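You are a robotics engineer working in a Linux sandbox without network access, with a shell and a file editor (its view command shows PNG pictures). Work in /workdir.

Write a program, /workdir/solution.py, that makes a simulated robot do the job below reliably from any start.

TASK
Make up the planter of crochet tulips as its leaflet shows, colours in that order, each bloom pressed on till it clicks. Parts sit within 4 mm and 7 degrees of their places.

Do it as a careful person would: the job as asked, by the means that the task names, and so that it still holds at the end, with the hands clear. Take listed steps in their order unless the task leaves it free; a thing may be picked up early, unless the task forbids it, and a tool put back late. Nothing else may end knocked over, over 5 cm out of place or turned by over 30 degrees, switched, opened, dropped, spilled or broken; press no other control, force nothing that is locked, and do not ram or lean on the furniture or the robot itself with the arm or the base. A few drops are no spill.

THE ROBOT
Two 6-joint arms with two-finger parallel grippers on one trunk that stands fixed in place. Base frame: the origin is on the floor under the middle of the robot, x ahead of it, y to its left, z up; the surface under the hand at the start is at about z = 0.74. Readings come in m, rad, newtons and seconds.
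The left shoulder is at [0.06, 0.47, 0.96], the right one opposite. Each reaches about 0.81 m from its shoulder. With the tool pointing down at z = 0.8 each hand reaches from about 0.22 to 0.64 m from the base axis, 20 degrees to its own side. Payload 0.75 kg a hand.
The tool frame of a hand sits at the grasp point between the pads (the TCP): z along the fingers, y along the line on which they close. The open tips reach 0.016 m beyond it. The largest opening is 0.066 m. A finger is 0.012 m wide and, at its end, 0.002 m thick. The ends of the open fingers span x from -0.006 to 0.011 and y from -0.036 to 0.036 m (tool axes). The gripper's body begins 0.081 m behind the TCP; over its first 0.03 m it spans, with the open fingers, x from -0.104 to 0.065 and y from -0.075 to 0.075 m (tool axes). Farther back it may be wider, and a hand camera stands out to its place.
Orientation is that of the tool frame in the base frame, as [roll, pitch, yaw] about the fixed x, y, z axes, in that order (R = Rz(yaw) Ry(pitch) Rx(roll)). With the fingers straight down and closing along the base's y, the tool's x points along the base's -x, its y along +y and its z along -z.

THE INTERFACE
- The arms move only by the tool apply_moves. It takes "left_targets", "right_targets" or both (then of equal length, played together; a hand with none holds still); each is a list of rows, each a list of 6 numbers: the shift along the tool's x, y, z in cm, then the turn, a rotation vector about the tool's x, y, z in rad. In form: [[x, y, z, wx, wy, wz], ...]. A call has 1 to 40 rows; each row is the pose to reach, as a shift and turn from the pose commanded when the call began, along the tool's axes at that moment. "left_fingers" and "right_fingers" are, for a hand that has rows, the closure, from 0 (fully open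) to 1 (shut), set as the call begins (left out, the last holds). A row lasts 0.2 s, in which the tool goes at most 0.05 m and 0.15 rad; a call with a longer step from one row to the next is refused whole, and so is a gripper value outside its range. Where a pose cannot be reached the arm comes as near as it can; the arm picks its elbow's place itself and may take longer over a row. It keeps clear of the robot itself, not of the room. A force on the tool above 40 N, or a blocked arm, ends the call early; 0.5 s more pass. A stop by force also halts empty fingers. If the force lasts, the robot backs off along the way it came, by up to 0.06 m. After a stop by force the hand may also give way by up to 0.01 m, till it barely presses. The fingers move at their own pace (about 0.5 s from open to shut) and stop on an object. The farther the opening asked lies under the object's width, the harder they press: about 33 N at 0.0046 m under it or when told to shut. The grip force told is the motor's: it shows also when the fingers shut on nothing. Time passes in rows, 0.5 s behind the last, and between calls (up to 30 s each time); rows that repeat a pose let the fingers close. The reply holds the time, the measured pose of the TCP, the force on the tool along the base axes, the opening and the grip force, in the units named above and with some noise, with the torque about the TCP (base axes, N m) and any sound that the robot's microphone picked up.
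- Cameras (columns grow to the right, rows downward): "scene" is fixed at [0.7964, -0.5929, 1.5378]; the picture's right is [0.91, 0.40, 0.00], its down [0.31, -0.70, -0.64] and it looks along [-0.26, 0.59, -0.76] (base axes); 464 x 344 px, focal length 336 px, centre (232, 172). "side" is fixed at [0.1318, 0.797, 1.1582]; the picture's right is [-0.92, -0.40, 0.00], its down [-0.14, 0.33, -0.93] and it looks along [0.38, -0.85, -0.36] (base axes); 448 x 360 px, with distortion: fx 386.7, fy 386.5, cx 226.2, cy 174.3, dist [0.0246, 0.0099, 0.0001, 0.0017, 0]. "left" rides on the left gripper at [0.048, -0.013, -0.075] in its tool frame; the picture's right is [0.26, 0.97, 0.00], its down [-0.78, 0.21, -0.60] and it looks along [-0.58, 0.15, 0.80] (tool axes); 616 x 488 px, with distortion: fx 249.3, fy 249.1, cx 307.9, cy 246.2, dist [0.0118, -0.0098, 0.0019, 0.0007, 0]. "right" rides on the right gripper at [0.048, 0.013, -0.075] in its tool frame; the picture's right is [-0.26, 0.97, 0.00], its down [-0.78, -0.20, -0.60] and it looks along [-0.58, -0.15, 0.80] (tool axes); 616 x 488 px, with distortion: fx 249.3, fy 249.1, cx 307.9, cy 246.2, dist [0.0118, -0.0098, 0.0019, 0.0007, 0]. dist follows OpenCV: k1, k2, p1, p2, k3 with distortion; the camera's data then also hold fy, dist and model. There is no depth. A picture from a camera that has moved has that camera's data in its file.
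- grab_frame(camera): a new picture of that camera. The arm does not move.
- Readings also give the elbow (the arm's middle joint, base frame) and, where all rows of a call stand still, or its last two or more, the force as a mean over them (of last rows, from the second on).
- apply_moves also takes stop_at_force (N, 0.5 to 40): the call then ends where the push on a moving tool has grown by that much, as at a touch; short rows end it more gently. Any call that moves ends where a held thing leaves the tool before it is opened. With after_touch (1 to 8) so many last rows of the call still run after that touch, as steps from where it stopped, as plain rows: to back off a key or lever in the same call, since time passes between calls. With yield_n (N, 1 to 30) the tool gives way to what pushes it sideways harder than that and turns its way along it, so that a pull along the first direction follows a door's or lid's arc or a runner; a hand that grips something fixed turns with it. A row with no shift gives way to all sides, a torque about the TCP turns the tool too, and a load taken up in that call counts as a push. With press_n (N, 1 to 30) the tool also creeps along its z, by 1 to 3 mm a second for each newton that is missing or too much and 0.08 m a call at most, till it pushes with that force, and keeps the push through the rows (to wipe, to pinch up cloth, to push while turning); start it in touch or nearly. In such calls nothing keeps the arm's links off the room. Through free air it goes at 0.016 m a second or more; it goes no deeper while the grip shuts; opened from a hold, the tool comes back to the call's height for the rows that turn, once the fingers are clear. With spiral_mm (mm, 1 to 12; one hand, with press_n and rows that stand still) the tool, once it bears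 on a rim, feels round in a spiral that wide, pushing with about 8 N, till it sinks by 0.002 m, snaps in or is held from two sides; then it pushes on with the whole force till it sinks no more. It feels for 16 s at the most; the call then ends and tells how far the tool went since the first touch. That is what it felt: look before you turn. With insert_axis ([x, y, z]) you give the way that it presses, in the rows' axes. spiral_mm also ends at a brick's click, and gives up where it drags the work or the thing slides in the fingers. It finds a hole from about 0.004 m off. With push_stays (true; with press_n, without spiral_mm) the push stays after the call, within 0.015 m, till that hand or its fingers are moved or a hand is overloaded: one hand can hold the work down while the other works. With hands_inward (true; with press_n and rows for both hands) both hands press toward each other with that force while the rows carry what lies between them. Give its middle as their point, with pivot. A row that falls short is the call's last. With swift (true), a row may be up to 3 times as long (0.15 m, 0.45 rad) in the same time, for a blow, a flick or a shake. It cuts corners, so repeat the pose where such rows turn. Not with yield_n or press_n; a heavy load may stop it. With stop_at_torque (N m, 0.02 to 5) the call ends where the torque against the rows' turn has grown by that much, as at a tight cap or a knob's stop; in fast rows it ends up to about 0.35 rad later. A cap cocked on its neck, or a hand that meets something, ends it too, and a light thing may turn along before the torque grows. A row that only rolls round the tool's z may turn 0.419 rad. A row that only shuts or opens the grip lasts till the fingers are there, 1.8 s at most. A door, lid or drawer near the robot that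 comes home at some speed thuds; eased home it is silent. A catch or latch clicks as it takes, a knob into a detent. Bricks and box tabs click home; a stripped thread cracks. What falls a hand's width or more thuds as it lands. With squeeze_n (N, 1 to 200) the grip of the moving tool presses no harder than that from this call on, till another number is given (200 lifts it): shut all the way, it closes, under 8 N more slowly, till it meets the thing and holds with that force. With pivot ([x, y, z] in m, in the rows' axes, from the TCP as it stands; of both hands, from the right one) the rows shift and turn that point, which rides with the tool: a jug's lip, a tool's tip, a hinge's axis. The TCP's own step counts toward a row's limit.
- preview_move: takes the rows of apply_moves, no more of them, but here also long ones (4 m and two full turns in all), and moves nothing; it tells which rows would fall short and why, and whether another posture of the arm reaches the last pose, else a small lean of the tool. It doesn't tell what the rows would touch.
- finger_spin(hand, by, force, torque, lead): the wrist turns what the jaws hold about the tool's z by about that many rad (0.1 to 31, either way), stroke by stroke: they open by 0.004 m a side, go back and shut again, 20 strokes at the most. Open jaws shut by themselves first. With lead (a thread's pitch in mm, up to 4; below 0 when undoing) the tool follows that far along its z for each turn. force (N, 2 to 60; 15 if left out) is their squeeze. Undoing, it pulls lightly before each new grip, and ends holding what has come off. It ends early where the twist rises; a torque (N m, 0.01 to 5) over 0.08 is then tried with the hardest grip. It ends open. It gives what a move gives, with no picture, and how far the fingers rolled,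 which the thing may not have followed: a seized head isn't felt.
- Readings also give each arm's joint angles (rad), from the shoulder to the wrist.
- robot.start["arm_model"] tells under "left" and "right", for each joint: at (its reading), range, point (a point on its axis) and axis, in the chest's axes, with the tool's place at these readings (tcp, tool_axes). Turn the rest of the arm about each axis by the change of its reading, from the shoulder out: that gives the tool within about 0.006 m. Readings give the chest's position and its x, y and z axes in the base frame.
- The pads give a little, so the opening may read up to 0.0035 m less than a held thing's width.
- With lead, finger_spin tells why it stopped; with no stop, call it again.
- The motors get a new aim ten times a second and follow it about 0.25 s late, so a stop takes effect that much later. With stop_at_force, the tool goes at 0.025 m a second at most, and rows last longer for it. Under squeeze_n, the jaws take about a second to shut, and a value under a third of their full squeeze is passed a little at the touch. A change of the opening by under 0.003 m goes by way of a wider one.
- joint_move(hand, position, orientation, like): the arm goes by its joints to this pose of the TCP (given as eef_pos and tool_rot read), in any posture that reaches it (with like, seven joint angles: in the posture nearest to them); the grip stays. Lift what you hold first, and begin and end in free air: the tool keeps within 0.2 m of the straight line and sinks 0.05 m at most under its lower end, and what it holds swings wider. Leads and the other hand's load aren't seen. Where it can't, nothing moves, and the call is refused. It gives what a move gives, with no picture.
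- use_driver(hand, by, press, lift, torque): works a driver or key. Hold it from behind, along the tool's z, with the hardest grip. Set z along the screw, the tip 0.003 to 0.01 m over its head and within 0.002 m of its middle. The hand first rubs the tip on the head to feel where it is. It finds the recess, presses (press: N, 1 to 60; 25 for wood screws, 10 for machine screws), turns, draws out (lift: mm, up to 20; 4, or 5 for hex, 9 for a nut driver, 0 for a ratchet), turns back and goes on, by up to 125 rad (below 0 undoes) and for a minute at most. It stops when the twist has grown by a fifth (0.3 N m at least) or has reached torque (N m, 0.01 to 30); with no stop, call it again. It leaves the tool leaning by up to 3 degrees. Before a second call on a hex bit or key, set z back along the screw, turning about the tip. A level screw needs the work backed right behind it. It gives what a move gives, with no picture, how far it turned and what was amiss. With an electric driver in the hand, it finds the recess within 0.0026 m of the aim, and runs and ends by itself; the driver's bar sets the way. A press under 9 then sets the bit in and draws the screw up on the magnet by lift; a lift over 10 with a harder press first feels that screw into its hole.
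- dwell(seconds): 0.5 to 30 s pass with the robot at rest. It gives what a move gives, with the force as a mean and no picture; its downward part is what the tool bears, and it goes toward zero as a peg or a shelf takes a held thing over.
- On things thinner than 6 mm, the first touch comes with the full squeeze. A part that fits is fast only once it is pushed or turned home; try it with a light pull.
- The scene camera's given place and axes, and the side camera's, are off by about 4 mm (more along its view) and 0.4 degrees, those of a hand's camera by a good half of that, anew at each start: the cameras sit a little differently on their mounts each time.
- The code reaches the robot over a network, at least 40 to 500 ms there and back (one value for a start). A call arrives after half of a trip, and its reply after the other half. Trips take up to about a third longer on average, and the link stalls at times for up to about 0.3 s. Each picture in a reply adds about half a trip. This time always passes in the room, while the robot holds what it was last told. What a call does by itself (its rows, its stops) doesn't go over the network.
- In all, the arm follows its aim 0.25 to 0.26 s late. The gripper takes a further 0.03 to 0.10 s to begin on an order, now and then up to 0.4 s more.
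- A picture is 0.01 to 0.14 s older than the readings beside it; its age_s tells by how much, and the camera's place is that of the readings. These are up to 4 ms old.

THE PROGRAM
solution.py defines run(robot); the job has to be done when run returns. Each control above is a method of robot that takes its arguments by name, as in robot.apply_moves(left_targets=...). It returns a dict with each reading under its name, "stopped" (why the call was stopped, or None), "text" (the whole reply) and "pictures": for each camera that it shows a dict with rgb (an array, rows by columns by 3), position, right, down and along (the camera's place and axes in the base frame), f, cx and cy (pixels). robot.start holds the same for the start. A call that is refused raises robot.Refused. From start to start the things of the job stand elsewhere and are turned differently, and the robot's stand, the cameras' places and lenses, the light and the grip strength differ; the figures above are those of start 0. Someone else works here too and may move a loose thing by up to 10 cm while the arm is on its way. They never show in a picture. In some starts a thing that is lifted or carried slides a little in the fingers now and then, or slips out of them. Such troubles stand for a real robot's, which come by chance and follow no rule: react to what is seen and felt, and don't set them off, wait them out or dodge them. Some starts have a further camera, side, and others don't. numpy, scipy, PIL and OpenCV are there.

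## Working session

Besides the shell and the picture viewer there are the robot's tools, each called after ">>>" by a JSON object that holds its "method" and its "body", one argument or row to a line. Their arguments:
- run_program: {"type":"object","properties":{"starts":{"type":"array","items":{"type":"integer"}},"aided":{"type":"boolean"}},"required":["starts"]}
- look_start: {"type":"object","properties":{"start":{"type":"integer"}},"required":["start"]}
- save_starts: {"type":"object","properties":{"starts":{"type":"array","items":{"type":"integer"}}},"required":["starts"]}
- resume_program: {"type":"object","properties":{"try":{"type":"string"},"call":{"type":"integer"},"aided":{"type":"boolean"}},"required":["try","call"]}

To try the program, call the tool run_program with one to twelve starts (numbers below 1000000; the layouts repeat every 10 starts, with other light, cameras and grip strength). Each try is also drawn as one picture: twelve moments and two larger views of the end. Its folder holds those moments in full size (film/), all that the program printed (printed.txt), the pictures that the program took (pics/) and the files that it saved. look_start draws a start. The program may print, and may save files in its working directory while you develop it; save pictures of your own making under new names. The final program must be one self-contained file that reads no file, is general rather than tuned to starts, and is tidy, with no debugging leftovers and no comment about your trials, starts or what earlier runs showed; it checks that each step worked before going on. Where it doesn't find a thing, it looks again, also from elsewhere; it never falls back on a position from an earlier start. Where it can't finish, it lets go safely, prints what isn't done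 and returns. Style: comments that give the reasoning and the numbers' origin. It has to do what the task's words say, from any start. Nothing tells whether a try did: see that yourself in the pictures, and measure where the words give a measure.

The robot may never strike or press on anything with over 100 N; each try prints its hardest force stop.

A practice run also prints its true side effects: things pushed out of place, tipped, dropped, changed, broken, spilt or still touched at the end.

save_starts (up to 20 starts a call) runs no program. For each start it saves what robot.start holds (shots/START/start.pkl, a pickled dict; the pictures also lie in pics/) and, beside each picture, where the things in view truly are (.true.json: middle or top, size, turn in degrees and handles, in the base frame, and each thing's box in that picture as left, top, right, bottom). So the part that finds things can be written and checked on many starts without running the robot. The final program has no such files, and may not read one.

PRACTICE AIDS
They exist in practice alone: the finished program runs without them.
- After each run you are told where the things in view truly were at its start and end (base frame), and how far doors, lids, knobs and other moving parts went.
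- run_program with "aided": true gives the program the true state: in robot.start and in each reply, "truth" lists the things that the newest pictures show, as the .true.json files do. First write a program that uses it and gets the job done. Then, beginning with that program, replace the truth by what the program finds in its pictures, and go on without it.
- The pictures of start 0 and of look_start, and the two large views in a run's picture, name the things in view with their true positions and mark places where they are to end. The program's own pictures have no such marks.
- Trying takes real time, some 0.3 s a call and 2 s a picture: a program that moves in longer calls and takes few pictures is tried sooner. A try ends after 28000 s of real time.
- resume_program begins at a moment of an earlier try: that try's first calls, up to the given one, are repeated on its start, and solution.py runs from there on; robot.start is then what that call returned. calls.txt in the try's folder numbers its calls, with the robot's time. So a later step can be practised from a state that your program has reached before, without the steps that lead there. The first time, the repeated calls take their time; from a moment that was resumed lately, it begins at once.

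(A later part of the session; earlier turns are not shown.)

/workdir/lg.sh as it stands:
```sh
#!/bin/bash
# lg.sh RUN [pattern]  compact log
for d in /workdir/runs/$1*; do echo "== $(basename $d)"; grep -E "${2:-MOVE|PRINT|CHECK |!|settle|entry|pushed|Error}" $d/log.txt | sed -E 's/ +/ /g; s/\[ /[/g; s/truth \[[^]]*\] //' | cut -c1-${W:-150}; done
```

```bash
cd /workdir && for s in 14 16 17; do echo "=== $s"; W=170 ./lg.sh 046_start$s 'CHECK .*bloom|plumb|PRINT' | head -42; done
```

```text
=== 14
== 046_start14
[66 126s] PRINT The leaflet shows, from the left: red, yellow, purple, white, pink
[635 1250s] plumb [-0.9 0.3 0. ] -> [0.2 -0.1 0.3]
[639 1255s] CHECK 11 red bloom 0.4 False [-0.2 -2.3 -0.6] [0.3 -0.5 -0. ] d[2.5 1.5 -1.1] yaw-123.0 tilt0 z[0.877, 0.917]
[652 1280s] plumb [1.1 -2.8 -0.5] -> [0.3 -0.3 0.4]
[656 1285s] CHECK 11 red bloom 1.9 True [-2.1 -0.4 -1. ] [0.2 -1.9 -0. ] d[2.1 0.4 -1.4] yaw-123.0 tilt0 z[0.877, 0.917]
[658 1294s] CHECK 11 red bloom 0.4 False [-2.3 -0.7 -2.3] [0.3 -1.3 -0. ] d[2.2 1. -0.9] yaw-123.0 tilt0 z[0.877, 0.917]
[670 1318s] plumb [-2.9 -0.9 -2.5] -> [-1.2 -0.6 -2.2]
[674 1323s] CHECK 11 red bloom 1.9 False [0.9 -2.7 -2. ] [0.5 0.6 0. ] d[1. 1.3 -0.4] yaw-124.0 tilt0 z[0.877, 0.917]
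[676 1331s] CHECK 11 red bloom 0.4 True [0.1 -1.8 -0.8] [0.5 0.6 0. ] d[1.2 0.7 -1. ] yaw-124.0 tilt0 z[0.877, 0.917]
[704 1385s] plumb [2.6 -1.7 -1.5] -> [-0.6 -0.7 -0.9]
[708 1390s] CHECK 12 yellow bloom 0.4 False [0.6 -2.3 -1.6] [0.6 -0.6 0. ] d[1.4 -0.1 -0.8] yaw105.0 tilt0 z[0.899, 0.939]
[720 1413s] plumb [1. -2.1 -1.6] -> [0.9 0.3 -1. ]
[724 1418s] CHECK 12 yellow bloom 1.9 True [-1.9 0.7 -1.5] [-0.9 -0.7 -0. ] d[1.9 1.2 -0.7] yaw106.0 tilt2 z[0.898, 0.94]
[726 1425s] CHECK 12 yellow bloom 0.3 True [-1.9 0.9 -0.9] [-1.1 -1. -0. ] d[2.1 0.5 -0.9] yaw106.0 tilt2 z[0.898, 0.94]
[758 1496s] plumb [1.1 -0.1 1.1] -> [0.5 -0.2 1.2]
[762 1500s] CHECK 13 purple bloom 0.4 True [-0.6 -0.1 1.1] [0.2 -0.5 0. ] d[2.3 0.6 -1.3] yaw-135.0 tilt0 z[0.887, 0.927]
[791 1557s] plumb [-1.6 1. 0.8] -> [-0.4 0.5 1.5]
[795 1561s] CHECK 14 white bloom 0.4 True [-0.7 0.6 1. ] [-0.8 -0.3 0. ] d[26.8 47. -0.9] yaw-135.0 tilt1 z[0.887, 0.927]
[826 1625s] plumb [-5.2 6.3 -0.1] -> [0.3 1.3 0. ]
[830 1629s] CHECK 15 pink bloom 0.4 False [-0.5 -11.6 -2.6] [2.2 0. 0. ] d[19.1 99.6 -12.9] yaw-134.0 tilt1 z[0.887, 0.928]
[844 1656s] plumb [-0.9 -11.8 -3.6] -> [1.4 -0.6 -3.4]
[848 1660s] CHECK 15 pink bloom 1.8 False [-5.3 -9.6 -5.3] [4.6 -1.1 -0. ] d[21.5 99.6 -11.6] yaw-135.0 tilt1 z[0.887, 0.928]
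[850 1667s] CHECK 15 pink bloom 0.4 False [-3. -3.1 -4.5] [4.4 -2. -0. ] d[21.5 100.1 -12.7] yaw-135.0 tilt1 z[0.887, 0.928]
[866 1698s] plumb [-3.2 -3. -10.7] -> [1.7 -1. -10.8]
[870 1702s] CHECK 15 pink bloom 1.9 False [-6.4 -0.3 -19.3] [0.6 -2.1 -0. ] d[22.1 97.7 -14.8] yaw-135.0 tilt1 z[0.887, 0.928]
[872 1708s] CHECK 15 pink bloom 0.3 False [-6.2 3.3 -36.1] [0.1 -3.2 0. ] d[22.3 97.3 -17.8] yaw-135.0 tilt1 z[0.887, 0.928]
[886 1740s] plumb [-6.3 7.9 -149. ] -> [-0.1 0.3 -148.8]
[890 1744s] CHECK 15 pink bloom 1.8 False [0.7 12.6 -389.2] [-1.9 1.6 0. ] d[16.4 104. -68.4] yaw-134.0 tilt1 z[0.887, 0.928]
[892 1751s] CHECK 15 pink bloom 0.5 False [-3.1 6.2 -393. ] [7.9 -3.9 -0. ] d[20.3 110.3 -64.6] yaw-134.0 tilt1 z[0.887, 0.928]
[897 1765s] PRINT Trouble: the pink bloom is not where it was.
[959 1892s] PRINT Trouble: no hand can get at the pink bloom.
[959 1892s] PRINT Trouble: there is no way to fit the toadstool.
[959 1892s] PRINT Trouble: there is no way to fit the toadstool.
[959 1892s] PRINT Trouble: there is no way to fit the toadstool.
[959 1892s] PRINT Trouble: there is no way to fit the toadstool.
[959 1892s] PRINT Trouble: there is no way to fit the toadstool.
[959 1892s] PRINT Giving up: too much went wrong
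=== 16
== 046_start16
[66 141s] PRINT The leaflet shows, from the left: red, yellow, purple, white, pink
[69 178s] PRINT The pink bloom has left its place.
[69 178s] PRINT Trouble: the pink bloom is not where it was.
[525 1131s] PRINT Trouble: something keeps the hand from the leaf pair.
[687 1468s] plumb [4.6 0.6 1. ] -> [0.5 -0.3 1.7]
[691 1473s] CHECK 11 red bloom 0.4 True [-0.5 0.4 1.2] [-0.5 -0.4 0. ] d[-2.1 -2.1 -1.2] yaw48.0 tilt0 z[0.877, 0.917]
[718 1533s] plumb [5.3 0.2 2.5] -> [0.3 0.1 2.8]
[722 1538s] CHECK 12 yellow bloom 0.4 True [-0.6 0.5 0.7] [-0.3 -0.4 -0. ] d[-1.3 -1. -0.4] yaw-169.0 tilt0 z[0.899, 0.939]
[747 1595s] plumb [-0.3 0.7 0.3] -> [-0.6 0.2 0.3]
[751 1600s] CHECK 13 purple bloom 0.4 True [-0.7 -0.2 -0.8] [0.3 0.3 0. ] d[-0. -1.2 -1. ] yaw108.0 tilt0 z[0.887, 0.927]
[781 1666s] plumb [1.3 -2.4 -1. ] -> [0.5 -0.3 -0.7]
[785 1671s] CHECK 14 white bloom 0.4 False [1.5 -2.8 -1.4] [0.7 0.7 0. ] d[34.3 40.3 -0.7] yaw108.0 tilt1 z[0.887, 0.928]
[801 1702s] plumb [1.4 -2.3 -1.2] -> [-0.7 0.4 -1.2]
[805 1707s] CHECK 14 white bloom 1.9 False [2.5 -0.9 -1.5] [0.5 1.5 0. ] d[35.1 38.5 -1.1] yaw108.0 tilt2 z[0.886, 0.928]
[807 1714s] CHECK 14 white bloom 0.4 False [3.2 1.9 -1.2] [0.4 1.3 0. ] d[34.7 38.3 -0.4] yaw108.0 tilt2 z[0.886, 0.928]
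[821 1741s] plumb [3.9 1.8 -1.1] -> [-1. 0.8 -1.1]
[825 1746s] CHECK 14 white bloom 1.9 True [1.4 -1.5 -1.8] [0.6 0.5 0. ] d[36.9 40.3 -0.4] yaw108.0 tilt2 z[0.886, 0.928]
[827 1754s] CHECK 14 white bloom 0.4 False [3.6 0.4 -1.8] [0.7 0.6 0. ] d[36.8 40.4 -0.3] yaw108.0 tilt2 z[0.886, 0.928]
[841 1782s] plumb [3.3 0.7 -1.8] -> [0. 0.2 -1.2]
[845 1787s] CHECK 14 white bloom 1.9 True [1.2 -0.2 -1.8] [0.1 0.7 0. ] d[38.7 41.8 -0.8] yaw107.0 tilt2 z[0.886, 0.928]
[847 1794s] CHECK 14 white bloom 0.4 True [0.9 -1.2 -1.7] [0.3 0.3 0. ] d[39.1 42.2 -1. ] yaw107.0 tilt2 z[0.886, 0.928]
[877 1861s] plumb [2.2 1.4 -1.7] -> [0.5 0.1 -1.7]
[881 1866s] CHECK 15 pink bloom 0.4 True [0.6 0.9 -2. ] [-0. -0.2 0. ] d[43.4 93.5 -13.3] yaw107.0 tilt2 z[0.886, 0.928]
[943 2018s] CHECK 11 red bloom 0.3 True [-0.6 0.1 1.2] [0.1 -0.5 -0. ] d[-1.2 -1.3 -1.5] yaw47.0 tilt0 z[0.877, 0.917]
[943 2018s] CHECK 12 yellow bloom 0.3 True [-0.2 0.1 0.9] [0.5 0.1 0. ] d[-1.2 -1.5 -1.3] yaw-169.0 tilt0 z[0.899, 0.939]
[943 2018s] CHECK 13 purple bloom 0.3 False [4.3 1.8 1.5] [-1. 2. 0.] d[-0.7 -1.1 -1.8] yaw107.0 tilt2 z[0.886, 0.928]
[943 2018s] CHECK 14 white bloom 0.3 False [-2.9 -0.1 0.9] [0.4 -1.3 -0. ] d[40.9 40.4 -1. ] yaw107.0 tilt2 z[0.886, 0.928]
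[943 2018s] CHECK 15 pink bloom 0.3 True [0.2 0.1 1.8] [0.4 0.3 0. ] d[43.2 92.5 -13.9] yaw107.0 tilt2 z[0.886, 0.928]
[959 2049s] plumb [4.4 2. 3.8] -> [-0.5 0.7 4.3]
[963 2054s] CHECK 13 purple bloom 1.8 True [0.8 -0.5 2.9] [0.3 -0.6 0. ] d[0.1 0.2 -3.1] yaw108.0 tilt1 z[0.887, 0.928]
[965 2061s] CHECK 13 purple bloom 0.4 True [2. 0.9 -0.2] [0.2 0.7 0. ] d[-0.9 -0.8 -1.1] yaw108.0 tilt1 z[0.887, 0.928]
[980 2091s] plumb [-2.4 0. 0.8] -> [-1.2 1.2 1.5]
[984 2096s] CHECK 14 white bloom 1.3 False [2.3 -3.8 0.2] [0.7 1.5 0. ] d[30.2 38.6 -2.5] yaw108.0 tilt0 z[0.887, 0.927]
[986 2104s] CHECK 14 white bloom 0.3 False [4.1 1. -0.1] [1.5 1.3 -0. ] d[30. 37.8 -1.1] yaw108.0 tilt0 z[0.887, 0.927]
[1000 2133s] plumb [5.6 1.2 -0. ] -> [-1.3 1. 0.2]
[1004 2138s] CHECK 14 white bloom 1.3 False [5.6 -1.2 0.7] [1. 1.5 -0. ] d[31. 41. -2.2] yaw108.0 tilt0 z[0.887, 0.927]
[1006 2146s] CHECK 14 white bloom 0.3 False [7. -0.5 -1.1] [0.3 2.4 0. ] d[30.8 40.4 -0.6] yaw108.0 tilt0 z[0.887, 0.927]
[1022 2201s] CHECK 11 red bloom 0.3 True [-0.8 -0.1 0.9] [0.3 -0.8 -0. ] d[-1.1 -0.6 -1.2] yaw47.0 tilt0 z[0.877, 0.917]
[1022 2201s] CHECK 12 yellow bloom 0.3 True [-0.9 -0.7 0.8] [0.6 -0.5 -0. ] d[-0.9 -0.7 -1. ] yaw-169.0 tilt0 z[0.899, 0.939]
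[1022 2201s] CHECK 13 purple bloom 0.4 True [-0.8 -0.4 1.8] [0.2 -0.4 -0. ] d[-0.5 -0.8 -2. ] yaw108.0 tilt0 z[0.887, 0.927]
[1022 2201s] CHECK 14 white bloom 0.3 False [2.4 -1.9 1.4] [0.9 1.1 -0. ] d[31. 40.3 -1.6] yaw108.0 tilt0 z[0.887, 0.927]
=== 17
== 046_start17
[66 131s] PRINT The leaflet shows, from the left: red, yellow, purple, white, pink
[594 1229s] plumb [-0. 0.4 1.4] -> [-0. 0.4 1.4]
[598 1233s] CHECK 11 red bloom 0.4 True [-0.4 -0.1 1.3] [0.3 -0.6 0. ] d[5.3 -1. -0.7] yaw-91.0 tilt0 z[0.877, 0.917]
[629 1295s] plumb [1.8 5.6 1.5] -> [0.3 -0. 2. ]
[633 1300s] CHECK 12 yellow bloom 0.4 True [-1.1 -0.2 1.4] [-0.1 -0.7 -0. ] d[5.5 -1. -0.1] yaw84.0 tilt0 z[0.899, 0.939]
[657 1352s] plumb [0.1 -0. 1.9] -> [0.1 -0. 1.9]
[661 1356s] CHECK 13 purple bloom 0.5 True [-0.4 0.2 1.4] [0.1 -0.2 0. ] d[5.2 -0.7 -0.6] yaw77.0 tilt0 z[0.887, 0.927]
[696 1427s] plumb [-1.8 3.6 1. ] -> [-0.3 0.1 1.4]
[700 1432s] CHECK 14 white bloom 0.4 True [-0.1 -0.3 2.4] [0.2 1.3 0. ] d[33.4 43.4 -0.7] yaw77.0 tilt0 z[0.887, 0.927]
[736 1505s] plumb [3.7 7.9 -1.1] -> [0. -0.5 -1. ]
[740 1510s] CHECK 15 pink bloom 0.4 False [-2.8 -4.6 -0.8] [1.8 -0.3 -0. ] d[33. 100.3 -12.8] yaw77.0 tilt0 z[0.887, 0.927]
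[753 1536s] plumb [-2.5 -4.2 -0.2] -> [-0.2 0.4 -0.3]
[757 1540s] CHECK 15 pink bloom 1.9 True [1.6 -1.1 0.9] [-0.2 -0.5 0. ] d[32.2 96.5 -13.4] yaw77.0 tilt0 z[0.887, 0.927]
[759 1550s] CHECK 15 pink bloom 0.3 False [2.1 1.5 0.2] [-0. 0.7 -0. ] d[32.2 95.9 -12.7] yaw77.0 tilt0 z[0.887, 0.927]
[776 1584s] plumb [1.8 2.4 1.6] -> [0.7 -0.3 1.7]
[780 1589s] CHECK 15 pink bloom 1.9 False [-2.1 -1.1 0.2] [0.6 -0.4 -0. ] d[33.7 99.7 -13.4] yaw76.0 tilt0 z[0.887, 0.927]
[782 1598s] CHECK 15 pink bloom 0.3 True [-1.7 1.2 -0.5] [0.3 -0.7 0. ] d[33.7 99.1 -12.8] yaw76.0 tilt0 z[0.887, 0.927]
[843 1742s] CHECK 11 red bloom 0.3 True [-0.2 0.4 1.1] [-0.4 -0.3 -0. ] d[6. -1.4 -1.3] yaw-91.0 tilt0 z[0.877, 0.917]
[843 1742s] CHECK 12 yellow bloom 0.3 False [6. 3.5 0.7] [-1.4 2.9 0. ] d[5.5 -1.5 -0.8] yaw86.0 tilt3 z[0.898, 0.94]
[843 1742s] CHECK 13 purple bloom 0.3 True [0.1 0.6 0.8] [-0.5 0.5 0. ] d[5.3 -1.1 -0.9] yaw77.0 tilt0 z[0.887, 0.927]
[843 1742s] CHECK 14 white bloom 0.3 False [-0.9 2.5 0.9] [-0.8 -0.5 -0. ] d[35.4 40.8 -1. ] yaw77.0 tilt0 z[0.887, 0.927]
[843 1742s] CHECK 15 pink bloom 0.3 False [2. -4.1 0.8] [2.1 0.8 0. ] d[30.3 99.8 -13. ] yaw77.0 tilt0 z[0.887, 0.927]
[853 1770s] plumb [5.2 3.5 0.8] -> [0.2 -0.3 0.8]
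[857 1774s] CHECK 12 yellow bloom 1.9 False [-2.5 -0.9 1.4] [0.4 -0.2 -0. ] d[5.2 -1.4 -1.4] yaw86.0 tilt1 z[0.899, 0.939]
[859 1781s] CHECK 12 yellow bloom 0.3 False [-2.9 -1.9 0.3] [0.8 -1.6 -0. ] d[5.8 -0.5 -0.5] yaw86.0 tilt1 z[0.899, 0.939]
[875 1810s] plumb [-2.8 -2.4 0.4] -> [-0.1 -0. 0.9]
[879 1815s] CHECK 12 yellow bloom 1.9 False [2.7 -0.9 0.1] [0.1 0.4 -0. ] d[5. -0.1 -0.6] yaw86.0 tilt2 z[0.898, 0.94]
[881 1826s] CHECK 12 yellow bloom 0.3 True [1.9 -0.2 -0.3] [-0.1 1.2 -0. ] d[4.9 -0.6 -0.4] yaw86.0 tilt2 z[0.898, 0.94]
[898 1868s] plumb [-1.1 2.9 0.8] -> [0.1 0.3 1. ]
[902 1872s] CHECK 14 white bloom 1.8 False [-0.5 -5.6 -2.3] [-1. -0.7 0. ] d[34. 44.4 -1.6] yaw77.0 tilt0 z[0.887, 0.927]
[905 1882s] CHECK 14 white bloom 0.4 False [-1.2 -7.3 -1.7] [1.8 -0.4 -0. ] d[34.2 44.1 -0.8] yaw77.0 tilt0 z[0.887, 0.927]
[923 1924s] plumb [0. -7.8 -0.6] -> [-1. -0.2 -0. ]
[927 1929s] CHECK 14 white bloom 1.8 False [2.6 -2.8 -0.6] [0.9 0.6 -0. ] d[32.3 40.8 -2. ] yaw76.0 tilt0 z[0.887, 0.927]
[930 1945s] CHECK 14 white bloom 0.3 False [3.5 -0.4 -0.8] [1.1 0.8 0. ] d[32.5 40.8 -1.1] yaw76.0 tilt0 z[0.887, 0.927]
[945 1984s] plumb [2.1 -0.7 -0.8] -> [1.3 -0.4 -0.5]
[949 1989s] CHECK 14 white bloom 1.3 False [-4.7 -1.1 -0.7] [1. -0.5 -0. ] d[36.6 43.7 -1.5] yaw76.0 tilt0 z[0.887, 0.927]
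[952 2003s] CHECK 14 white bloom 0.3 False [-3. -0.6 0.3] [0.5 -1.9 0. ] d[36.6 43.7 -1. ] yaw76.0 tilt0 z[0.887, 0.927]
[966 2032s] plumb [-3.1 -0.6 -0.1] -> [-0.2 0.2 -0.1]
[970 2036s] CHECK 14 white bloom 1.4 True [-0.5 0.6 -1.3] [-0.9 -0.9 0. ] d[33.1 40.8 -1.9] yaw77.0 tilt0 z[0.887, 0.927]
[972 2046s] CHECK 14 white bloom 0.3 False [2.1 3.2 -0.4] [0.1 -0.3 0. ] d[33.4 40.7 -1.6] yaw77.0 tilt0 z[0.887, 0.927]
[985 2074s] plumb [1.9 3. -0.2] -> [0.3 0. -0.3]
```

```bash
cd /workdir && W=190 ./lg.sh 046_start18 'MOVE|PRINT|CHECK |entry|pushed|lower|SITE|!|settle' | sed -n '1,200p' | awk 'NR>28' | head -70
```

```text
[309 678s] CHECK 3 stem 0.4 True [0.5 -0.2 0. ] [-0.1 0.1 -0. ] d[-4. -0.2 -0.7] yaw110.0 tilt0 z[0.764, 0.899]
[310 686s] MOVE stem left 0.0 from [59.7 25.3] slot 2 [31.3 4.9] h-144 t38 at [0. 0. 54.]
[331 736s] entry [0.4 0.7 21.3]
[342 750s] lower 21.3/3 18.5/2 16.0/1 13.3/3 9.1/3 6.0/3 2.7/3 0.3/3 0.2/8 0.3/10 0.2/11
[344 750s] pushed [-0.3 -0.2 1. ] F None
[348 756s] CHECK 2 stem 0.3 True [-0. 0.2 0. ] [1.1 1. -0. ] d[-2.9 0.2 0.1] yaw97.0 tilt1 z[0.776, 0.911]
[349 762s] MOVE stem left 0.5 from [63.9 25. ] slot 1 [33.5 9.6] h-9 t45 at [0. 0. 70.]
[369 806s] entry [-0.5 0.3 43.9]
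[380 821s] lower 43.9/2 37.1/3 31.8/3 27.0/4 20.8/3 14.0/3 9.1/2 2.9/3 1.5/3 0.7/7 0.6/8
[382 821s] pushed [0.5 0.1 0.8] F None
[386 826s] CHECK 1 stem 0.4 True [0. -0.1 0. ] [-0. -0.2 0. ] d[-2.5 -0.7 -1.2] yaw-125.0 tilt0 z[0.754, 0.889]
[387 832s] MOVE leaf pair left 1.8 from [53.4 15.3] slot 6 [33.5 9.7] h171 t25 at [-0. 0. 17.]
[404 872s] entry [0.6 -0.8 85.4]
[415 887s] lower 85.4/3 74.3/2 62.8/3 52.3/3 42.1/2 29.5/2 19.6/2 9.0/3 -0.3/6 -0.3/10 -0.3/10
[417 887s] pushed [0.1 0.6 0.4] F None
[421 893s] CHECK 6 leaf pair 0.5 True [-2. 0.7 -0.5] [-0.2 0.3 -0.5] d[-2.3 0.5 -1.4] yaw81.0 tilt0 z[0.8, 0.872]
[422 900s] MOVE leaf pair left 2.2 from [38.3 43.4] slot 8 [32. -0.3] h-9 t52 at [0. 0. 17.]
[440 945s] entry [-0.1 -0. 96.6]
[452 961s] lower 96.6/3 85.9/2 74.0/3 60.8/2 47.9/3 34.4/2 22.4/2 10.1/2 -0.4/3 -0.4/5 -0.4/7 -0.4/9
[454 961s] pushed [0.7 -0.8 -0.9] F None
[458 967s] CHECK 8 leaf pair 0.3 True [1.1 -0.4 -0.1] [-0.1 -0.7 1.6] d[-2. -0.4 -1.3] yaw82.0 tilt0 z[0.8, 0.872]
[459 974s] MOVE leaf pair left 4.3 from [52.3 43. ] slot 10 [30.3 -10.1] h-7 t40 at [0. 0. 17.]
[474 1014s] PRINT Trouble: the left arm can't go straight there.
[476 1028s] MOVE leaf pair left 6.4 from [30.5 -10.6] rest [48. -1.3] h-83 t39 at [-0. 0.6 18.1]
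[486 1050s] MOVE leaf pair right 2.2 from [48.2 -1.5] slot 10 [30.3 -10.1] h-6 t36 at [-0. 0. 17.]
[497 1077s] settle miss [-0.3 1.9 1.6] F [1.8, 0.5, -1.9]
[507 1099s] entry [1.6 1.8 109.3]
[509 1102s] lower 109.3/5 109.5/17
[511 1102s] pushed [6.3 5.7 109.8] F None
[512 1105s] PRINT Trouble: the leaf pair did not go in.
[514 1115s] MOVE leaf pair right 1.2 from [31. -9.5] slot 10 [30.3 -10. ] h-5 t35 at [1.2 -2.6 16.8]
[524 1138s] entry [0.3 0.2 107.1]
[535 1153s] lower 107.1/4 94.8/2 80.4/2 67.3/3 53.4/3 38.5/2 25.0/3 11.5/3 -0.2/2 -1.0/9 -0.9/13
[537 1153s] pushed [0.5 0. -1.7] F None
[541 1158s] CHECK 10 leaf pair 0.6 True [-0.5 0.3 0.3] [0.2 0.3 0.8] d[-2.6 -2.7 -0.3] yaw-99.0 tilt0 z[0.8, 0.872]
[542 1165s] MOVE leaf pair left 3.7 from [29.5 21.9] slot 7 [31.2 5.2] h-7 t36 at [-0. 0. 17.]
[584 1268s] entry [1.9 -2.6 116.3]
[586 1271s] lower 116.3/27 115.8/34
[588 1271s] pushed [4.8 -6.8 116.2] F None
[589 1274s] PRINT Trouble: the leaf pair did not go in.
[591 1286s] PRINT Trouble: there is no way to move the leaf pair.
[591 1286s] PRINT Trouble: there is no way to move the leaf pair.
[591 1286s] PRINT Trouble: there is no way to move the leaf pair.
[591 1286s] PRINT Trouble: there is no way to move the leaf pair.
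[591 1286s] PRINT Giving up: too much went wrong
```

View /workdir/runs/046_start18/film.png

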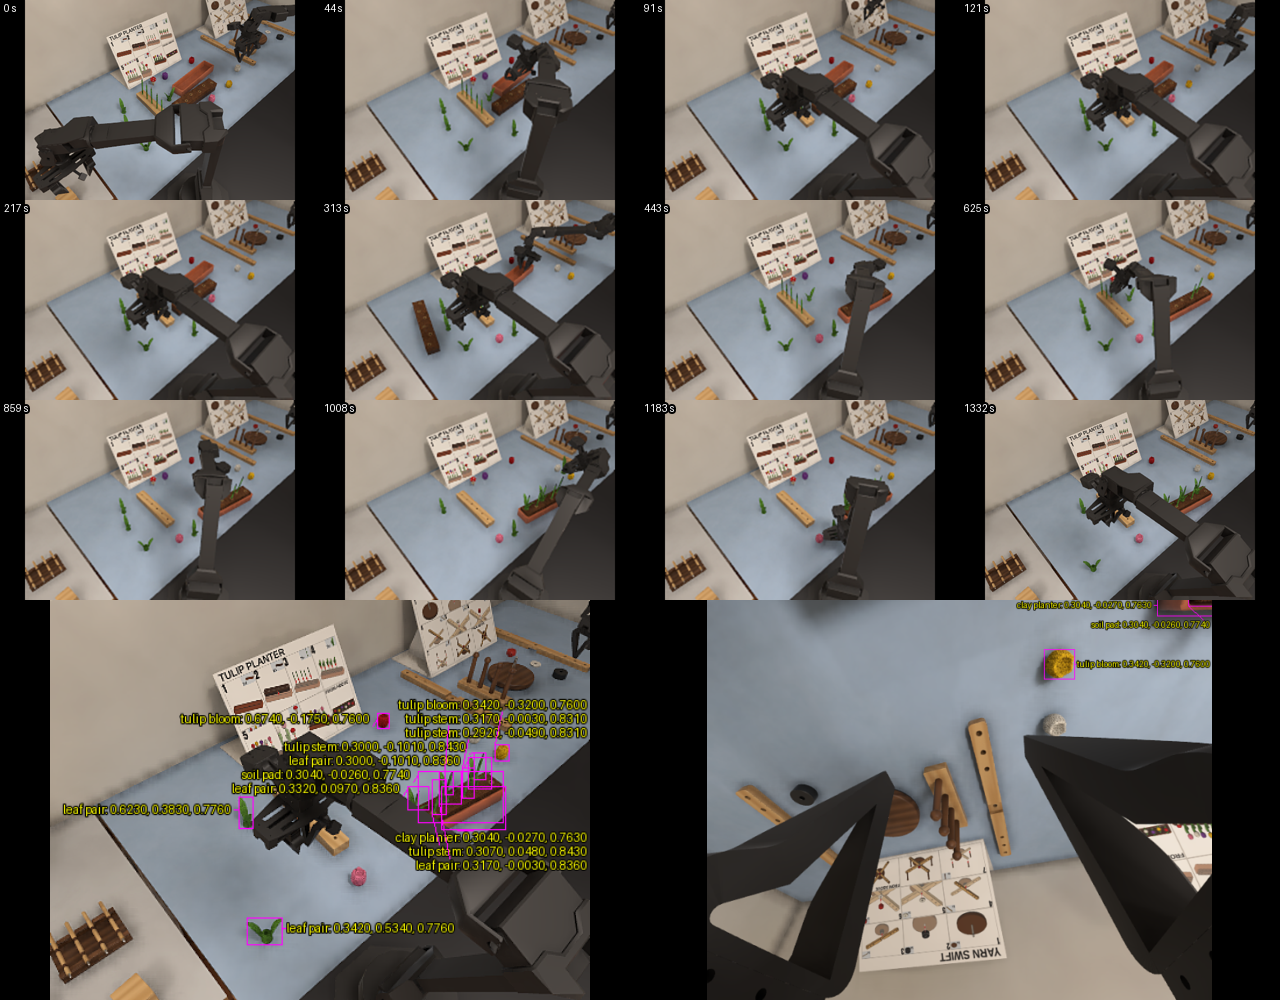

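```bash
cd /workdir && W=230 ./lg.sh 046_start18 '.' | awk -F'[][ ]' '$2>=459 && $2<=592' | head -60; sed -n 130,290p src/10_kinematics.py
```

```text
[459 974s] CHECKPOINT 459 
[459 974s] MOVE leaf pair left 4.3 from [52.3 43. ] slot 10 [30.3 -10.1] h-7 t40 at [0. 0. 17.]
[463 986s] fit [113] LEAVES a0.91 s195 d[0.5 0.8 0.8] r[-0.1 0.1 -0.2] q0.8
[470 999s] fit [114] LEAVES a0.82 s116 d[-0.1 0.6 0.6] r[-0.1 -0. -0.6] q0.7
[474 1014s] fit [115, 116] LEAVES a0.75 s158 d[0.2 0.1 -1.3] r[1.8 -0.9 -15. ] q0.5 STEM a0.93 s221 d[0.4 0.8 0. ] r[1.7 -2.8 -0. ] q0.8 PAD a0.93 s354 d[0.1 0.9 -0.4] r[0. -0. -0.2] q0.6
[474 1014s] PRINT Trouble: the left arm can't go straight there.
[476 1028s] CHECKPOINT 476 
[476 1028s] MOVE leaf pair left 6.4 from [30.5 -10.6] rest [48. -1.3] h-83 t39 at [-0. 0.6 18.1]
[478 1037s] fit [117] LEAVES a0.83 s86 d[0.2 0.5 0.7] r[0.4 -0.2 -1.3] q0.9
[486 1050s] fit [118] LEAVES a0.87 s163 d[2.2 -1.4 0.9] r[0. 0. 0.9] q1.0
[486 1050s] CHECKPOINT 486 
[486 1050s] MOVE leaf pair right 2.2 from [48.2 -1.5] slot 10 [30.3 -10.1] h-6 t36 at [-0. 0. 17.]
[490 1063s] fit [119] LEAVES a0.94 s201 d[-1.1 -0.2 0.4] r[-0.1 -0.1 -0.1] q0.7
[497 1077s] settle miss [-0.3 1.9 1.6] F [1.8, 0.5, -1.9]
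[500 1080s] fit [120] LEAVES a0.78 s113 d[-1.2 0.2 -0.6] r[0.1 -0.8 -0.5] q0.7
[505 1095s] fit [121, 122] LEAVES a0.67 s180 d[1.3 -0.5 -0.7] r[-0.2 -0.6 -0. ] q0.5 STEM a0.89 s134 d[0.5 1. 0.2] r[2. -1.9 -0. ] q1.5 PAD a0.92 s110 d[-0.4 0.6 -0.1] r[-0. -0. 0.1] q1.1
[507 1099s] entry [1.6 1.8 109.3]
[509 1102s] lower 109.3/5 109.5/17
[511 1102s] fit [123, 124] LEAVES a0.72 s181 d[-0.4 0.3 -0. ] r[0.2 0.3 0.3] q0.5
[511 1102s] pushed [6.3 5.7 109.8] F None
[512 1105s] PRINT Trouble: the leaf pair did not go in.
[514 1115s] CHECKPOINT 514 
[514 1115s] MOVE leaf pair right 1.2 from [31. -9.5] slot 10 [30.3 -10. ] h-5 t35 at [1.2 -2.6 16.8]
[518 1128s] fit [125, 126] LEAVES a0.62 s154 d[-0.5 -0.1 0.6] r[0.5 1.2 0.1] q0.6 STEM a0.87 s129 d[0.2 0.3 0.1] r[0.1 1. 0. ] q1.6 PAD a0.92 s110 d[0.2 -0. 0. ] r[-0. -0. -0.] q1.1
[522 1133s] fit [127, 128] LEAVES a0.62 s158 d[-1.2 0.5 0.3] r[-0.1 0. -0. ] q0.6 STEM a0.91 s130 d[-0.1 0.4 0.1] r[-0.1 0. 0. ] q1.5 PAD a0.86 s103 d[0.4 -0. 0. ] r[-0. -0. 0.1] q1.1
[524 1138s] entry [0.3 0.2 107.1]
[535 1153s] lower 107.1/4 94.8/2 80.4/2 67.3/3 53.4/3 38.5/2 25.0/3 11.5/3 -0.2/2 -1.0/9 -0.9/13
[537 1153s] fit*21 [129, 130] LEAVES a0.59 s85 d[-0.5 0.2 -0.8] r[-0.1 -0.1 -0.3] q1.2
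[537 1153s] pushed [0.5 0. -1.7] F None
[541 1158s] fit [131, 132] LEAVES a0.88 s146 d[-0.2 1.3 0.1] r[0.2 0.4 1. ] q0.8 PAD a0.94 s258 d[0.3 1. -1. ] r[0. 0. -0.1] q0.5
[541 1158s] CHECK 10 leaf pair 0.6 True [-0.5 0.3 0.3] [0.2 0.3 0.8] d[-2.6 -2.7 -0.3] yaw-99.0 tilt0 z[0.8, 0.872]
[542 1165s] CHECKPOINT 542 
[542 1165s] MOVE leaf pair left 3.7 from [29.5 21.9] slot 7 [31.2 5.2] h-7 t36 at [-0. 0. 17.]
[546 1177s] fit [133] LEAVES a0.94 s201 d[0.5 0.2 1.1] r[-0.1 0.1 0.1] q0.8
[552 1189s] fit*17 [134] LEAVES a0.71 s65 d[0.7 -0.3 8.3] r[-5.3 -8. 38.9] q1.2
[557 1202s] fit*21 [135, 136] LEAVES a0.22 s55 d[1.4 -1.3 -1.5] r[-1. 0. -0.] q0.9 STEM a0.93 s195 d[-1.6 -1. 0.1] r[-0.1 -0. 0. ] q1.1 PAD a0.92 s333 d[-0.1 -2.1 1.1] r[-0. 0. 0.2] q0.5
[559 1206s] fit*21 [135, 136, 137] LEAVES a0.18 s73 d[2.2 -2.1 -3.1] r[0.7 1.7 -0. ] q0.8 STEM a0.95 s309 d[-0.7 -0.1 0. ] r[-0.4 -0.2 0. ] q0.8 PAD a0.90 s415 d[-0.3 -0.3 0.3] r[-0. 0. -0.1] q0.4
[561 1213s] fit*21 [135, 136, 137, 138] LEAVES a0.20 s88 d[2.4 -2.5 -3.6] r[-0.2 1.2 0.5] q0.7 STEM a0.95 s338 d[-0.6 0.1 -0. ] r[-0.4 -0.2 -0. ] q0.6 PAD a0.88 s502 d[-0.1 -0. 0. ] r[-0. 0. -0.] q0.4
[565 1223s] fit*21 [139, 140] LEAVES a0.22 s59 d[1.9 -1.6 -1.3] r[-1.5 -0.5 0.4] q0.8 STEM a0.90 s108 d[0.1 -0.2 0.2] r[-0.6 -0.5 -0. ] q1.7 PAD a0.90 s321 d[0.1 0.2 0.5] r[0. 0. -0.] q0.5
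[567 1228s] fit*21 [139, 140, 141] LEAVES a0.16 s58 d[2. -1.4 -1.3] r[-1.4 -0.5 0.1] q0.8 STEM a0.93 s155 d[0.1 -0.4 0.1] r[-0.6 -0.6 -0. ] q1.7 PAD a0.91 s321 d[0. -0. 0.1] r[0. -0. 0.] q0.5
[569 1232s] fit*21 [139, 140, 141, 142] LEAVES a0.12 s64 d[2.3 -1.6 -1.9] r[-0.8 -0.1 -0.4] q0.7 STEM a0.92 s180 d[0.1 -0.4 0. ] r[-0.6 -0.6 -0. ] q1.5 PAD a0.91 s321 d[-0. -0. 0.] r[0. -0. -0.] q0.5
[584 1268s] entry [1.9 -2.6 116.3]
[586 1271s] lower 116.3/27 115.8/34
[588 1271s] fit*21 [143, 144] LEAVES a0.20 s54 d[2.1 -1.8 -0.9] r[1. 1.8 -1.1] q0.9
[588 1271s] pushed [4.8 -6.8 116.2] F None
[589 1274s] PRINT Trouble: the leaf pair did not go in.
[591 1286s] CHECKPOINT 591 
[591 1286s] PRINT Trouble: there is no way to move the leaf pair.
[591 1286s] CHECKPOINT 591 
[591 1286s] PRINT Trouble: there is no way to move the leaf pair.
[591 1286s] CHECKPOINT 591 
[591 1286s] PRINT Trouble: there is no way to move the leaf pair.
[591 1286s] CHECKPOINT 591 
[591 1286s] PRINT Trouble: there is no way to move the leaf pair.
[591 1286s] PRINT Giving up: too much went wrong
def yaw_of(pose):
    return np.arctan2(pose.R[..., 1, 0], pose.R[..., 0, 0])


def angle_between(a, b):
    return np.arctan2(length(np.cross(a, b)), (a * b).sum(-1))


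# ----------------------------------------------------------------------------
# The arm's kinematics, and how its readings differ from the truth
# ----------------------------------------------------------------------------

JOINTS = [0, 1, 3, 4, 5, 6]  # the third of the seven readings is a dummy

# What is unknown about an arm at each start, with its likely size. The task
# gives 2 to 6 degrees for the hand (mostly in the wrist's three joints) and a
# good half of 4 mm and 0.4 degrees for the camera's seat.
OFFSETS, FLEX, BASE_SHIFT, BASE_TILT = slice(0, 6), slice(6, 9), slice(9, 12), slice(12, 14)
CAMERA_SHIFT, CAMERA_TURN = slice(14, 17), slice(17, 20)
ERROR_SIZES = np.r_[np.array([1.5, 1, 1.5, 4, 4, 4]) * DEG, [0.1 * DEG, 0.15 * DEG, 0.3 * DEG],
                    [4 * MM] * 3, [0.2 * DEG] * 2, [3 * MM] * 3, [0.25 * DEG] * 3]


class Chain:
    """Six joints: swivel, shoulder, elbow, forearm twist, wrist bend, roll.

    All functions take arrays of postures or poses. "Read" angles are what the
    motors report; "true" angles have the calibrated errors added.
    """

    def __init__(self, start, side):
        model = start["arm_model"][side]
        point, axis = (np.array(model[key], float)[JOINTS] for key in ("point", "axis"))
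        tcp, at = np.array(model["tcp"]), np.array(model["at"])[JOINTS]
        # The left arm mirrors the right: its axial joints count the other way.
        forward = [UP, axis[1], axis[2], point[4] - point[2], axis[4], tcp - point[4]]
        self.sign = np.sign((axis * forward).sum(1))
        self.limits = np.sort(np.array(model["range"])[JOINTS] * self.sign[:, None], axis=1)
        self.shoulder = point[1] + np.round(start["chest position"], 3)
        self.upper, self.fore = length(point[2] - point[1]), length(point[4] - point[2])
        self.hand = length(tcp - point[4])
        # The upper arm is cranked: it leans by this much at a reading of zero.
        upper = about(2, -self.sign[0] * at[0]) @ (point[2] - point[1])
        self.crank = np.arctan2(upper[0], upper[2]) - at[1]
        self.errors = np.zeros(len(ERROR_SIZES))
        self.anchor = Pose(np.zeros(3), np.eye(3))  # puts the table level at TABLE_Z
        picture = start["pictures"][side]
        axes = np.array([picture["right"], picture["down"], picture["along"]]).T
        camera = Pose(np.array(picture["position"]), Rotation.from_matrix(axes).as_matrix())
        self.nominal_mount = tool_reading(start, side).inverse() @ camera

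    def links(self, q):
        """Elbow, wrist, tool pose and joint axes of the faultless arm."""
        q = np.asarray(q, float)
        swivel = about(2, q[..., 0])
        upper = swivel @ about(1, q[..., 1] + self.crank)
        fore = swivel @ about(1, q[..., 1] + q[..., 2])
        twisted = fore @ about(2, q[..., 3])
        R = twisted @ about(1, q[..., 4]) @ about(2, q[..., 5])
        elbow = self.shoulder + self.upper * upper[..., 2]
        wrist = elbow + self.fore * fore[..., 2]
        axes = np.stack([swivel[..., 2], swivel[..., 1], swivel[..., 1],
                         fore[..., 2], twisted[..., 1], R[..., 2]], axis=-2)
        return elbow, wrist, Pose(wrist + self.hand * R[..., 2], R), axes

    def nominal(self, q):
        return self.links(q)[2]

    def jacobian(self, q):
        elbow, wrist, tool, axes = self.links(q)
        pivots = np.array([self.shoulder, self.shoulder, elbow, wrist, wrist, wrist])
        return np.c_[np.cross(axes, tool.p - pivots), axes].T

    def weight_torque(self, q):
        """Gravity's torque on each joint (N m), for three links of about 0.8 kg each."""
        elbow, wrist, tool, axes = self.links(q)
        upper, fore, hand = elbow - self.shoulder, wrist - elbow, 0.4 * (tool.p - wrist)
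        levers = np.stack([2.5 * upper + 1.5 * fore + hand] * 2 + [1.5 * fore + hand] + [hand] * 3, axis=-2)
        return 7.8 * (axes[..., 1] * levers[..., 0] - axes[..., 0] * levers[..., 1])

    def _misreading(self, q, errors):
        flex = np.zeros(6)
        flex[[1, 2, 4]] = errors[FLEX]
        return errors[OFFSETS] + flex * self.weight_torque(q)

    def _base(self, errors):
        R = turn(np.r_[errors[BASE_TILT], 0])
        return self.anchor @ Pose(self.shoulder + errors[BASE_SHIFT] - R @ self.shoulder, R)

    def mount(self, errors=None):
        """The hand camera's pose in the tool frame."""
        errors = self.errors if errors is None else errors
        return self.nominal_mount.nudged(np.r_[errors[CAMERA_SHIFT], errors[CAMERA_TURN]])

    def tool(self, q, errors=None):
        """Where the tool truly is at these read angles."""
        errors = self.errors if errors is None else errors
        return self._base(errors) @ self.nominal(q + self._misreading(q, errors))

    def camera(self, q, errors=None):
        return self.tool(q, errors) @ self.mount(errors)

    def solve(self, pose):
        """Read angles that truly put the tool at pose."""
        true = self.solve_nominal(self._base(self.errors).inverse() @ pose)
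        return true - self._misreading(true - self.errors[OFFSETS], self.errors)

    def solve_nominal(self, pose):
        """The faultless arm's posture for a pose: elbow up, wrist bend positive."""
        wrist = pose.p - self.hand * pose.R[..., 2] - self.shoulder
        swivel = np.arctan2(wrist[..., 1], wrist[..., 0])
        a, b, c = self.upper, self.fore, length(wrist)
        bend = np.arccos(np.clip((c * c - a * a - b * b) / (2 * a * b), -1, 1))
        lean = (np.arctan2(length(wrist[..., :2]), wrist[..., 2])
                - np.arctan2(b * np.sin(bend), a + b * np.cos(bend)))
        W = transposed(about(2, swivel) @ about(1, lean + bend)) @ pose.R
        return np.stack([swivel, lean - self.crank, bend + self.crank,
                         np.arctan2(W[..., 1, 2], W[..., 0, 2]),
                         np.arccos(np.clip(W[..., 2, 2], -1, 1)),
                         np.arctan2(W[..., 2, 1], -W[..., 2, 0])], axis=-1)

    def _leeway(self, q):
        """How far (rad) a posture is from the shoulder's stop, the other stops, a straight elbow and a straight wrist."""
        least = np.minimum(q, q + self.errors[OFFSETS])
        stops = np.minimum(q - self.limits[:, 0], self.limits[:, 1] - q)
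        return np.stack([stops[..., 1], np.delete(stops, 1, axis=-1).min(-1),
                         least[..., 2] - self.crank, least[..., 4]], axis=-1)

    def possible(self, q):
        return (self._leeway(q) > [-0.01, 0.02, 0.25, 0.07]).all(-1)

    def strain(self, q):
        """0 for an easy posture, 5 at the edge of those to plan with, inf beyond it.

        Near a straight elbow friction reads as a large force and stops the arm;
        near a straight wrist the forearm and the hand spin against each other.
        The farthest parts can be had only with the shoulder almost at its stop.
        """
        edge, easy = np.array([0.0, 0.1, 0.35, 0.12]), np.array([0.2, 0.45, 1.0, 0.6])
        short = np.maximum(easy - self._leeway(q), 0) / (easy - edge)
        return np.where(short.max(-1) > 1, np.inf, (short ** 2 + 4 * short ** 8).sum(-1))

    def read(self, reply, side):
        """Joint angles from a reply: the TCP is told more finely than they are."""
        coarse = self.sign * np.array(reply[side + "_joint angles"])[JOINTS]
        told, model = tool_reading(reply, side), self.nominal(coarse)
        miss = np.r_[told.p - model.p, rotvec_of(told.R @ model.R.T)]
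        weight = 1 / np.array([0.1 * MM] * 3 + [0.6e-3] * 3)
        rows = np.vstack([self.jacobian(coarse) * weight[:, None], np.eye(6) / 0.7e-3])
        return coarse + np.linalg.lstsq(rows, np.r_[miss * weight, np.zeros(6)], rcond=None)[0]


def tool_reading(reply, side):
    return Pose(np.array(reply[side + "_eef_pos"], float),
                Rotation.from_euler("xyz", reply[side + "_tool_rot"]).as_matrix())
```

```bash
cd /workdir && sed -n '556,590p' runs/046_start18/calls.txt | cut -c1-220; cat dev/ck.py; cat src/40_fitting.py
```

```text
556 1201.9 s grab_frame
557 1202.3 s grab_frame
558 1205.7 s apply_moves
559 1205.9 s grab_frame
560 1213.3 s apply_moves
561 1213.7 s grab_frame
562 1216.9 s apply_moves
563 1223.4 s apply_moves
564 1223.7 s grab_frame
565 1224.1 s grab_frame
566 1227.7 s apply_moves
567 1227.9 s grab_frame
568 1231.7 s apply_moves
569 1231.9 s grab_frame
570 1235.3 s apply_moves
571 1237.7 s apply_moves
572 1239.9 s apply_moves
573 1242.3 s apply_moves
574 1244.7 s apply_moves
575 1247.1 s apply_moves
576 1249.5 s apply_moves
577 1251.9 s apply_moves
578 1254.2 s apply_moves
579 1256.6 s apply_moves
580 1259.0 s apply_moves
581 1261.5 s apply_moves
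582 1264.1 s apply_moves
583 1266.6 s apply_moves
584 1268.2 s apply_moves
585 1269.6 s apply_moves
586 1271.1 s apply_moves
587 1271.4 s grab_frame
588 1271.8 s grab_frame
589 1274.4 s apply_moves
590 1280.5 s apply_moves
# offline Job from a checkpoint: b=ckjob('043_start5',352)
exec(open('/workdir/lib.py').read())
def ckjob(run,call):
    d=pickle.load(open(rundir(run)+f'/ck{call}.pkl','rb')); b=Job(types.SimpleNamespace(start=d['start'])); s=d['state']
    for a,x in zip(b.arms,s['arms']):
        for k in('trim','aim','aim_known','grey','finger_pixels'): setattr(a,k,x[k])
        a.chain.errors=x['errors']; a.chain.anchor=Pose(*x['anchor']); a.grip=x['grip'] and Pose(*x['grip']); a.held=None if x['held'] is None else b.parts[x['held']]
        a.q=2*a.aim-a.aims(a.aim)
    for p,(pose,f,l) in zip(b.parts,s['parts']): p.pose=pose and Pose(*pose); p.fitted=f; p.lost=l
    b.clutter.seen_through=s['seen'].astype(int); e=s['extra']
    b.lay_out(e['colours']); b.path=e['path'] and Pose(*e['path']); b.decided=e['decided']
    for x,(k,done) in zip(b.slots,e['slots']): x.part=None if k is None else b.parts[k]; x.done=done; x.clicked=x.kind.clicks and k is not None
    for a,h in zip(b.arms,e['holds']): a.hold=h and Hold(Pose(*h[0]),h[1],fits=h[2])
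    return b


# ----------------------------------------------------------------------------
# Measuring parts: their outlines are fitted to the colour edges in the pictures
# ----------------------------------------------------------------------------

@dataclass
class Guess:
    """Where a shape is thought to be, and by how much that may be off.

    spread holds the likely shifts along and turns about the axes of frame (by
    default the base's axes at the shape's origin). The parts in screens may hide
    some of the shape; those in rivals have its colour, and spoil its outline from behind too.
    """
    shape: Solid
    pose: Pose
    spread: np.ndarray
    frame: Pose = None
    screens: list = ()
    rivals: list = ()
    agreement: float = 0.0  # after a fit: the share of its outline that the pictures confirm
    shown: float = 0.0  # and how long the confirmed outline is, in all views together
    covariance: np.ndarray = None

    def __post_init__(self):
        self.frame = self.frame or Pose(self.pose.p, np.eye(3))

    def doubt(self, point):
        """After a fit: the standard error of a point of the shape, in the worst level direction."""
        lever = self.frame.local(self.pose.place(point))
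        J = (self.frame.R @ np.c_[np.eye(3), -cross_matrix(lever)])[:2]
        return np.sqrt(np.linalg.eigvalsh(J @ self.covariance @ J.T)[-1])


def spread(shift_mm, turn_degrees):
    return np.r_[np.broadcast_to(shift_mm, 3) * MM, np.broadcast_to(turn_degrees, 3) * DEG]


@dataclass
class Trace:
    """The part of an outline that no hand hides, and how far out its edge is seen (or nan)."""
    points: np.ndarray
    outward: np.ndarray
    span: np.ndarray
    piece: np.ndarray
    pixel: np.ndarray
    offset: np.ndarray


def trace(guess, view, reach, fine):
    """Look across the outline, up to reach each way, for where the piece's colour ends."""
    points, outward, span, piece = guess.shape.outline(guess.pose.local(view.pose.p))
    points, outward = guess.pose.place(points), outward @ guess.pose.R.T
    rays, usable = unit(points - view.pose.p), np.ones(len(points), bool)
    for part in guess.screens:
        usable &= part.met(view.pose.p, rays, 1.5 * MM) > (1 if part in guess.rivals else length(points - view.pose.p))
    points, outward, span, piece = points[usable], outward[usable], span[usable], piece[usable]
    pixel, at = view.pixel_size(points), view.project(points)
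    across = (view.project(points + 0.1 * MM * outward) - at) / (0.1 * MM)
    pace = np.maximum(reach / 10, 0.45 * pixel)
    ticks = np.arange(-14.5, 15)
    samples = at[:, None] + (pace[:, None] * ticks)[..., None] * across[:, None]
    labels = view.labels_at(samples)
    own, hidden = guess.shape.accepts[piece[:, None], labels], labels == COLOUR["hidden"]
    if (own & (labels == COLOUR["white"])).any():  # white yarn ends where brighter paper or wall begins
        brightness = view.colours_at(samples).sum(-1)
        own &= (labels != COLOUR["white"]) | (brightness < 1.3 * np.percentile(brightness[:, :10], 75, axis=1)[:, None])

    def windows(flags):
        return np.lib.stride_tricks.sliding_window_view(flags, 5, axis=1).mean(-1)

    places = ticks[5:-4] - 0.5
    drop = windows(own)[:, :-5] - windows(own)[:, 5:] - 2 * windows(hidden)[:, 5:]
    best = (drop - 0.02 * np.abs(places)).argmax(1)
    found = drop[np.arange(len(best)), best] > 0.5
    offset = np.where(found, places[best] * pace, np.nan)
    if fine and found.any():
        offset[found] = sharpen(view, at[found], across[found], offset[found])
    plain = found | ~hidden[:, 10:20].any(1)
    return Trace(points[plain], outward[plain], span[plain], piece[plain], pixel[plain], offset[plain])


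def sharpen(view, at, across, offset):
    """Place edges to a fraction of a pixel: add up how much of the inner colour lies across each."""
    ticks = np.linspace(-2.75, 2.75, 12)
    pixel = 1 / length(across)
    for _ in range(3):
        places = offset[:, None] + pixel[:, None] * ticks
        colours = view.colours_at(at[:, None] + places[..., None] * across[:, None])
        outer = colours[:, -2:].mean(1)
        contrast = colours[:, :2].mean(1) - outer
        share = apply(colours[:, 2:-2] - outer[:, None], contrast) / (length(contrast)[:, None] ** 2 + 1)
        offset = offset + pixel * np.clip((np.clip(share, -0.2, 1.2) - 0.5).sum(1) / 2, -1, 1)
    return np.where(length(contrast) > 12, offset, np.nan)


def fit(guesses, views, reach=8 * MM):
    """Move the guesses till their outlines lie on the edges in all views.

    Each view may turn by the 2 mrad that calibration leaves open. Shapes that are
    fitted together share that error, so it drops out of the way between them. Blur
    and shade may also swell each outline by 0.5 mm, so its size tells little of its distance.
    """
    per_view = [2e-3] * 3 + [0.5 * MM] * len(guesses)
    scale = np.r_[np.concatenate([guess.spread for guess in guesses]), per_view * len(views)]
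    starts, x = [guess.frame.inverse() @ guess.pose for guess in guesses], np.zeros(len(scale))
    reaches = list(reach * 0.7 ** np.arange(max(np.log(reach / (2 * MM)) / np.log(1 / 0.7), 1))) + [0] * 3
    for reach in reaches:
        normal, slope = np.diag(scale ** -2), -x / scale ** 2
        for k, guess in enumerate(guesses):
            seen = guess.shown = 0.0
            for j, view in enumerate(views):
                edge = trace(guess, view, max(reach, 2 * MM), fine=not reach)
                seen += edge.span.sum()
                found = np.isfinite(edge.offset)
                points, outward, span = edge.points[found], edge.outward[found], edge.span[found]
                facing = outward @ guess.frame.R
                J = np.c_[facing, np.cross(guess.frame.local(points) - x[6 * k:6 * k + 3], facing),
                          np.cross(points - view.pose.p, outward), np.ones(len(points))]
                first = 6 * len(guesses) + len(per_view) * j
                index = np.r_[6 * k:6 * k + 6, first:first + 3, first + 3 + k]
                miss = edge.offset[found] - J[:, 6:] @ x[index[6:]]
                # An edge is good to half a pixel, and stitches make it 0.4 mm rough.
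                noise = np.hypot(0.5 * edge.pixel[found], 0.4 * MM)
                weight = span / (4 * MM) / noise ** 2 / (1 + (miss / (1.5 * noise + reach / 2)) ** 2) ** 2
                normal[np.ix_(index, index)] += J.T * weight @ J
                slope[index] += J.T * weight @ miss
                guess.shown += span[np.abs(miss) < 2 * noise].sum()
            guess.agreement = guess.shown / (seen + 10 * MM)
        covariance = np.linalg.inv(normal)
        x += covariance @ slope
        for k, guess in enumerate(guesses):
            own = slice(6 * k, 6 * k + 6)
            guess.pose = guess.frame @ Pose(x[own][:3], turn(x[own][3:])) @ starts[k]
            guess.covariance = covariance[own, own]


def fit_widely(guesses, views, reach):
    """Like fit, but a guess that fits badly is also tried from starts that lie a few times its spread away."""
    firsts, random = [replace(guess, spread=2 * guess.spread) for guess in guesses], np.random.default_rng(0)
    fit(guesses, views, reach)
    moved = False
    for guess, first in zip(guesses, firsts):
        best = guess
        for x in random.normal(size=(20, 6)) * 1.3 * first.spread:
            if best.agreement > 0.6:
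                break
            other = replace(first, pose=first.frame @ Pose(x[:3], turn(x[3:])) @ first.frame.inverse() @ first.pose)
            fit([other], views, reach)
            if other.agreement > 0.5 and other.agreement * other.shown > 1.3 * best.agreement * best.shown:
                best, moved = other, True
        guess.pose = best.pose
    if moved:
        fit(guesses, views, 2 * MM)
```

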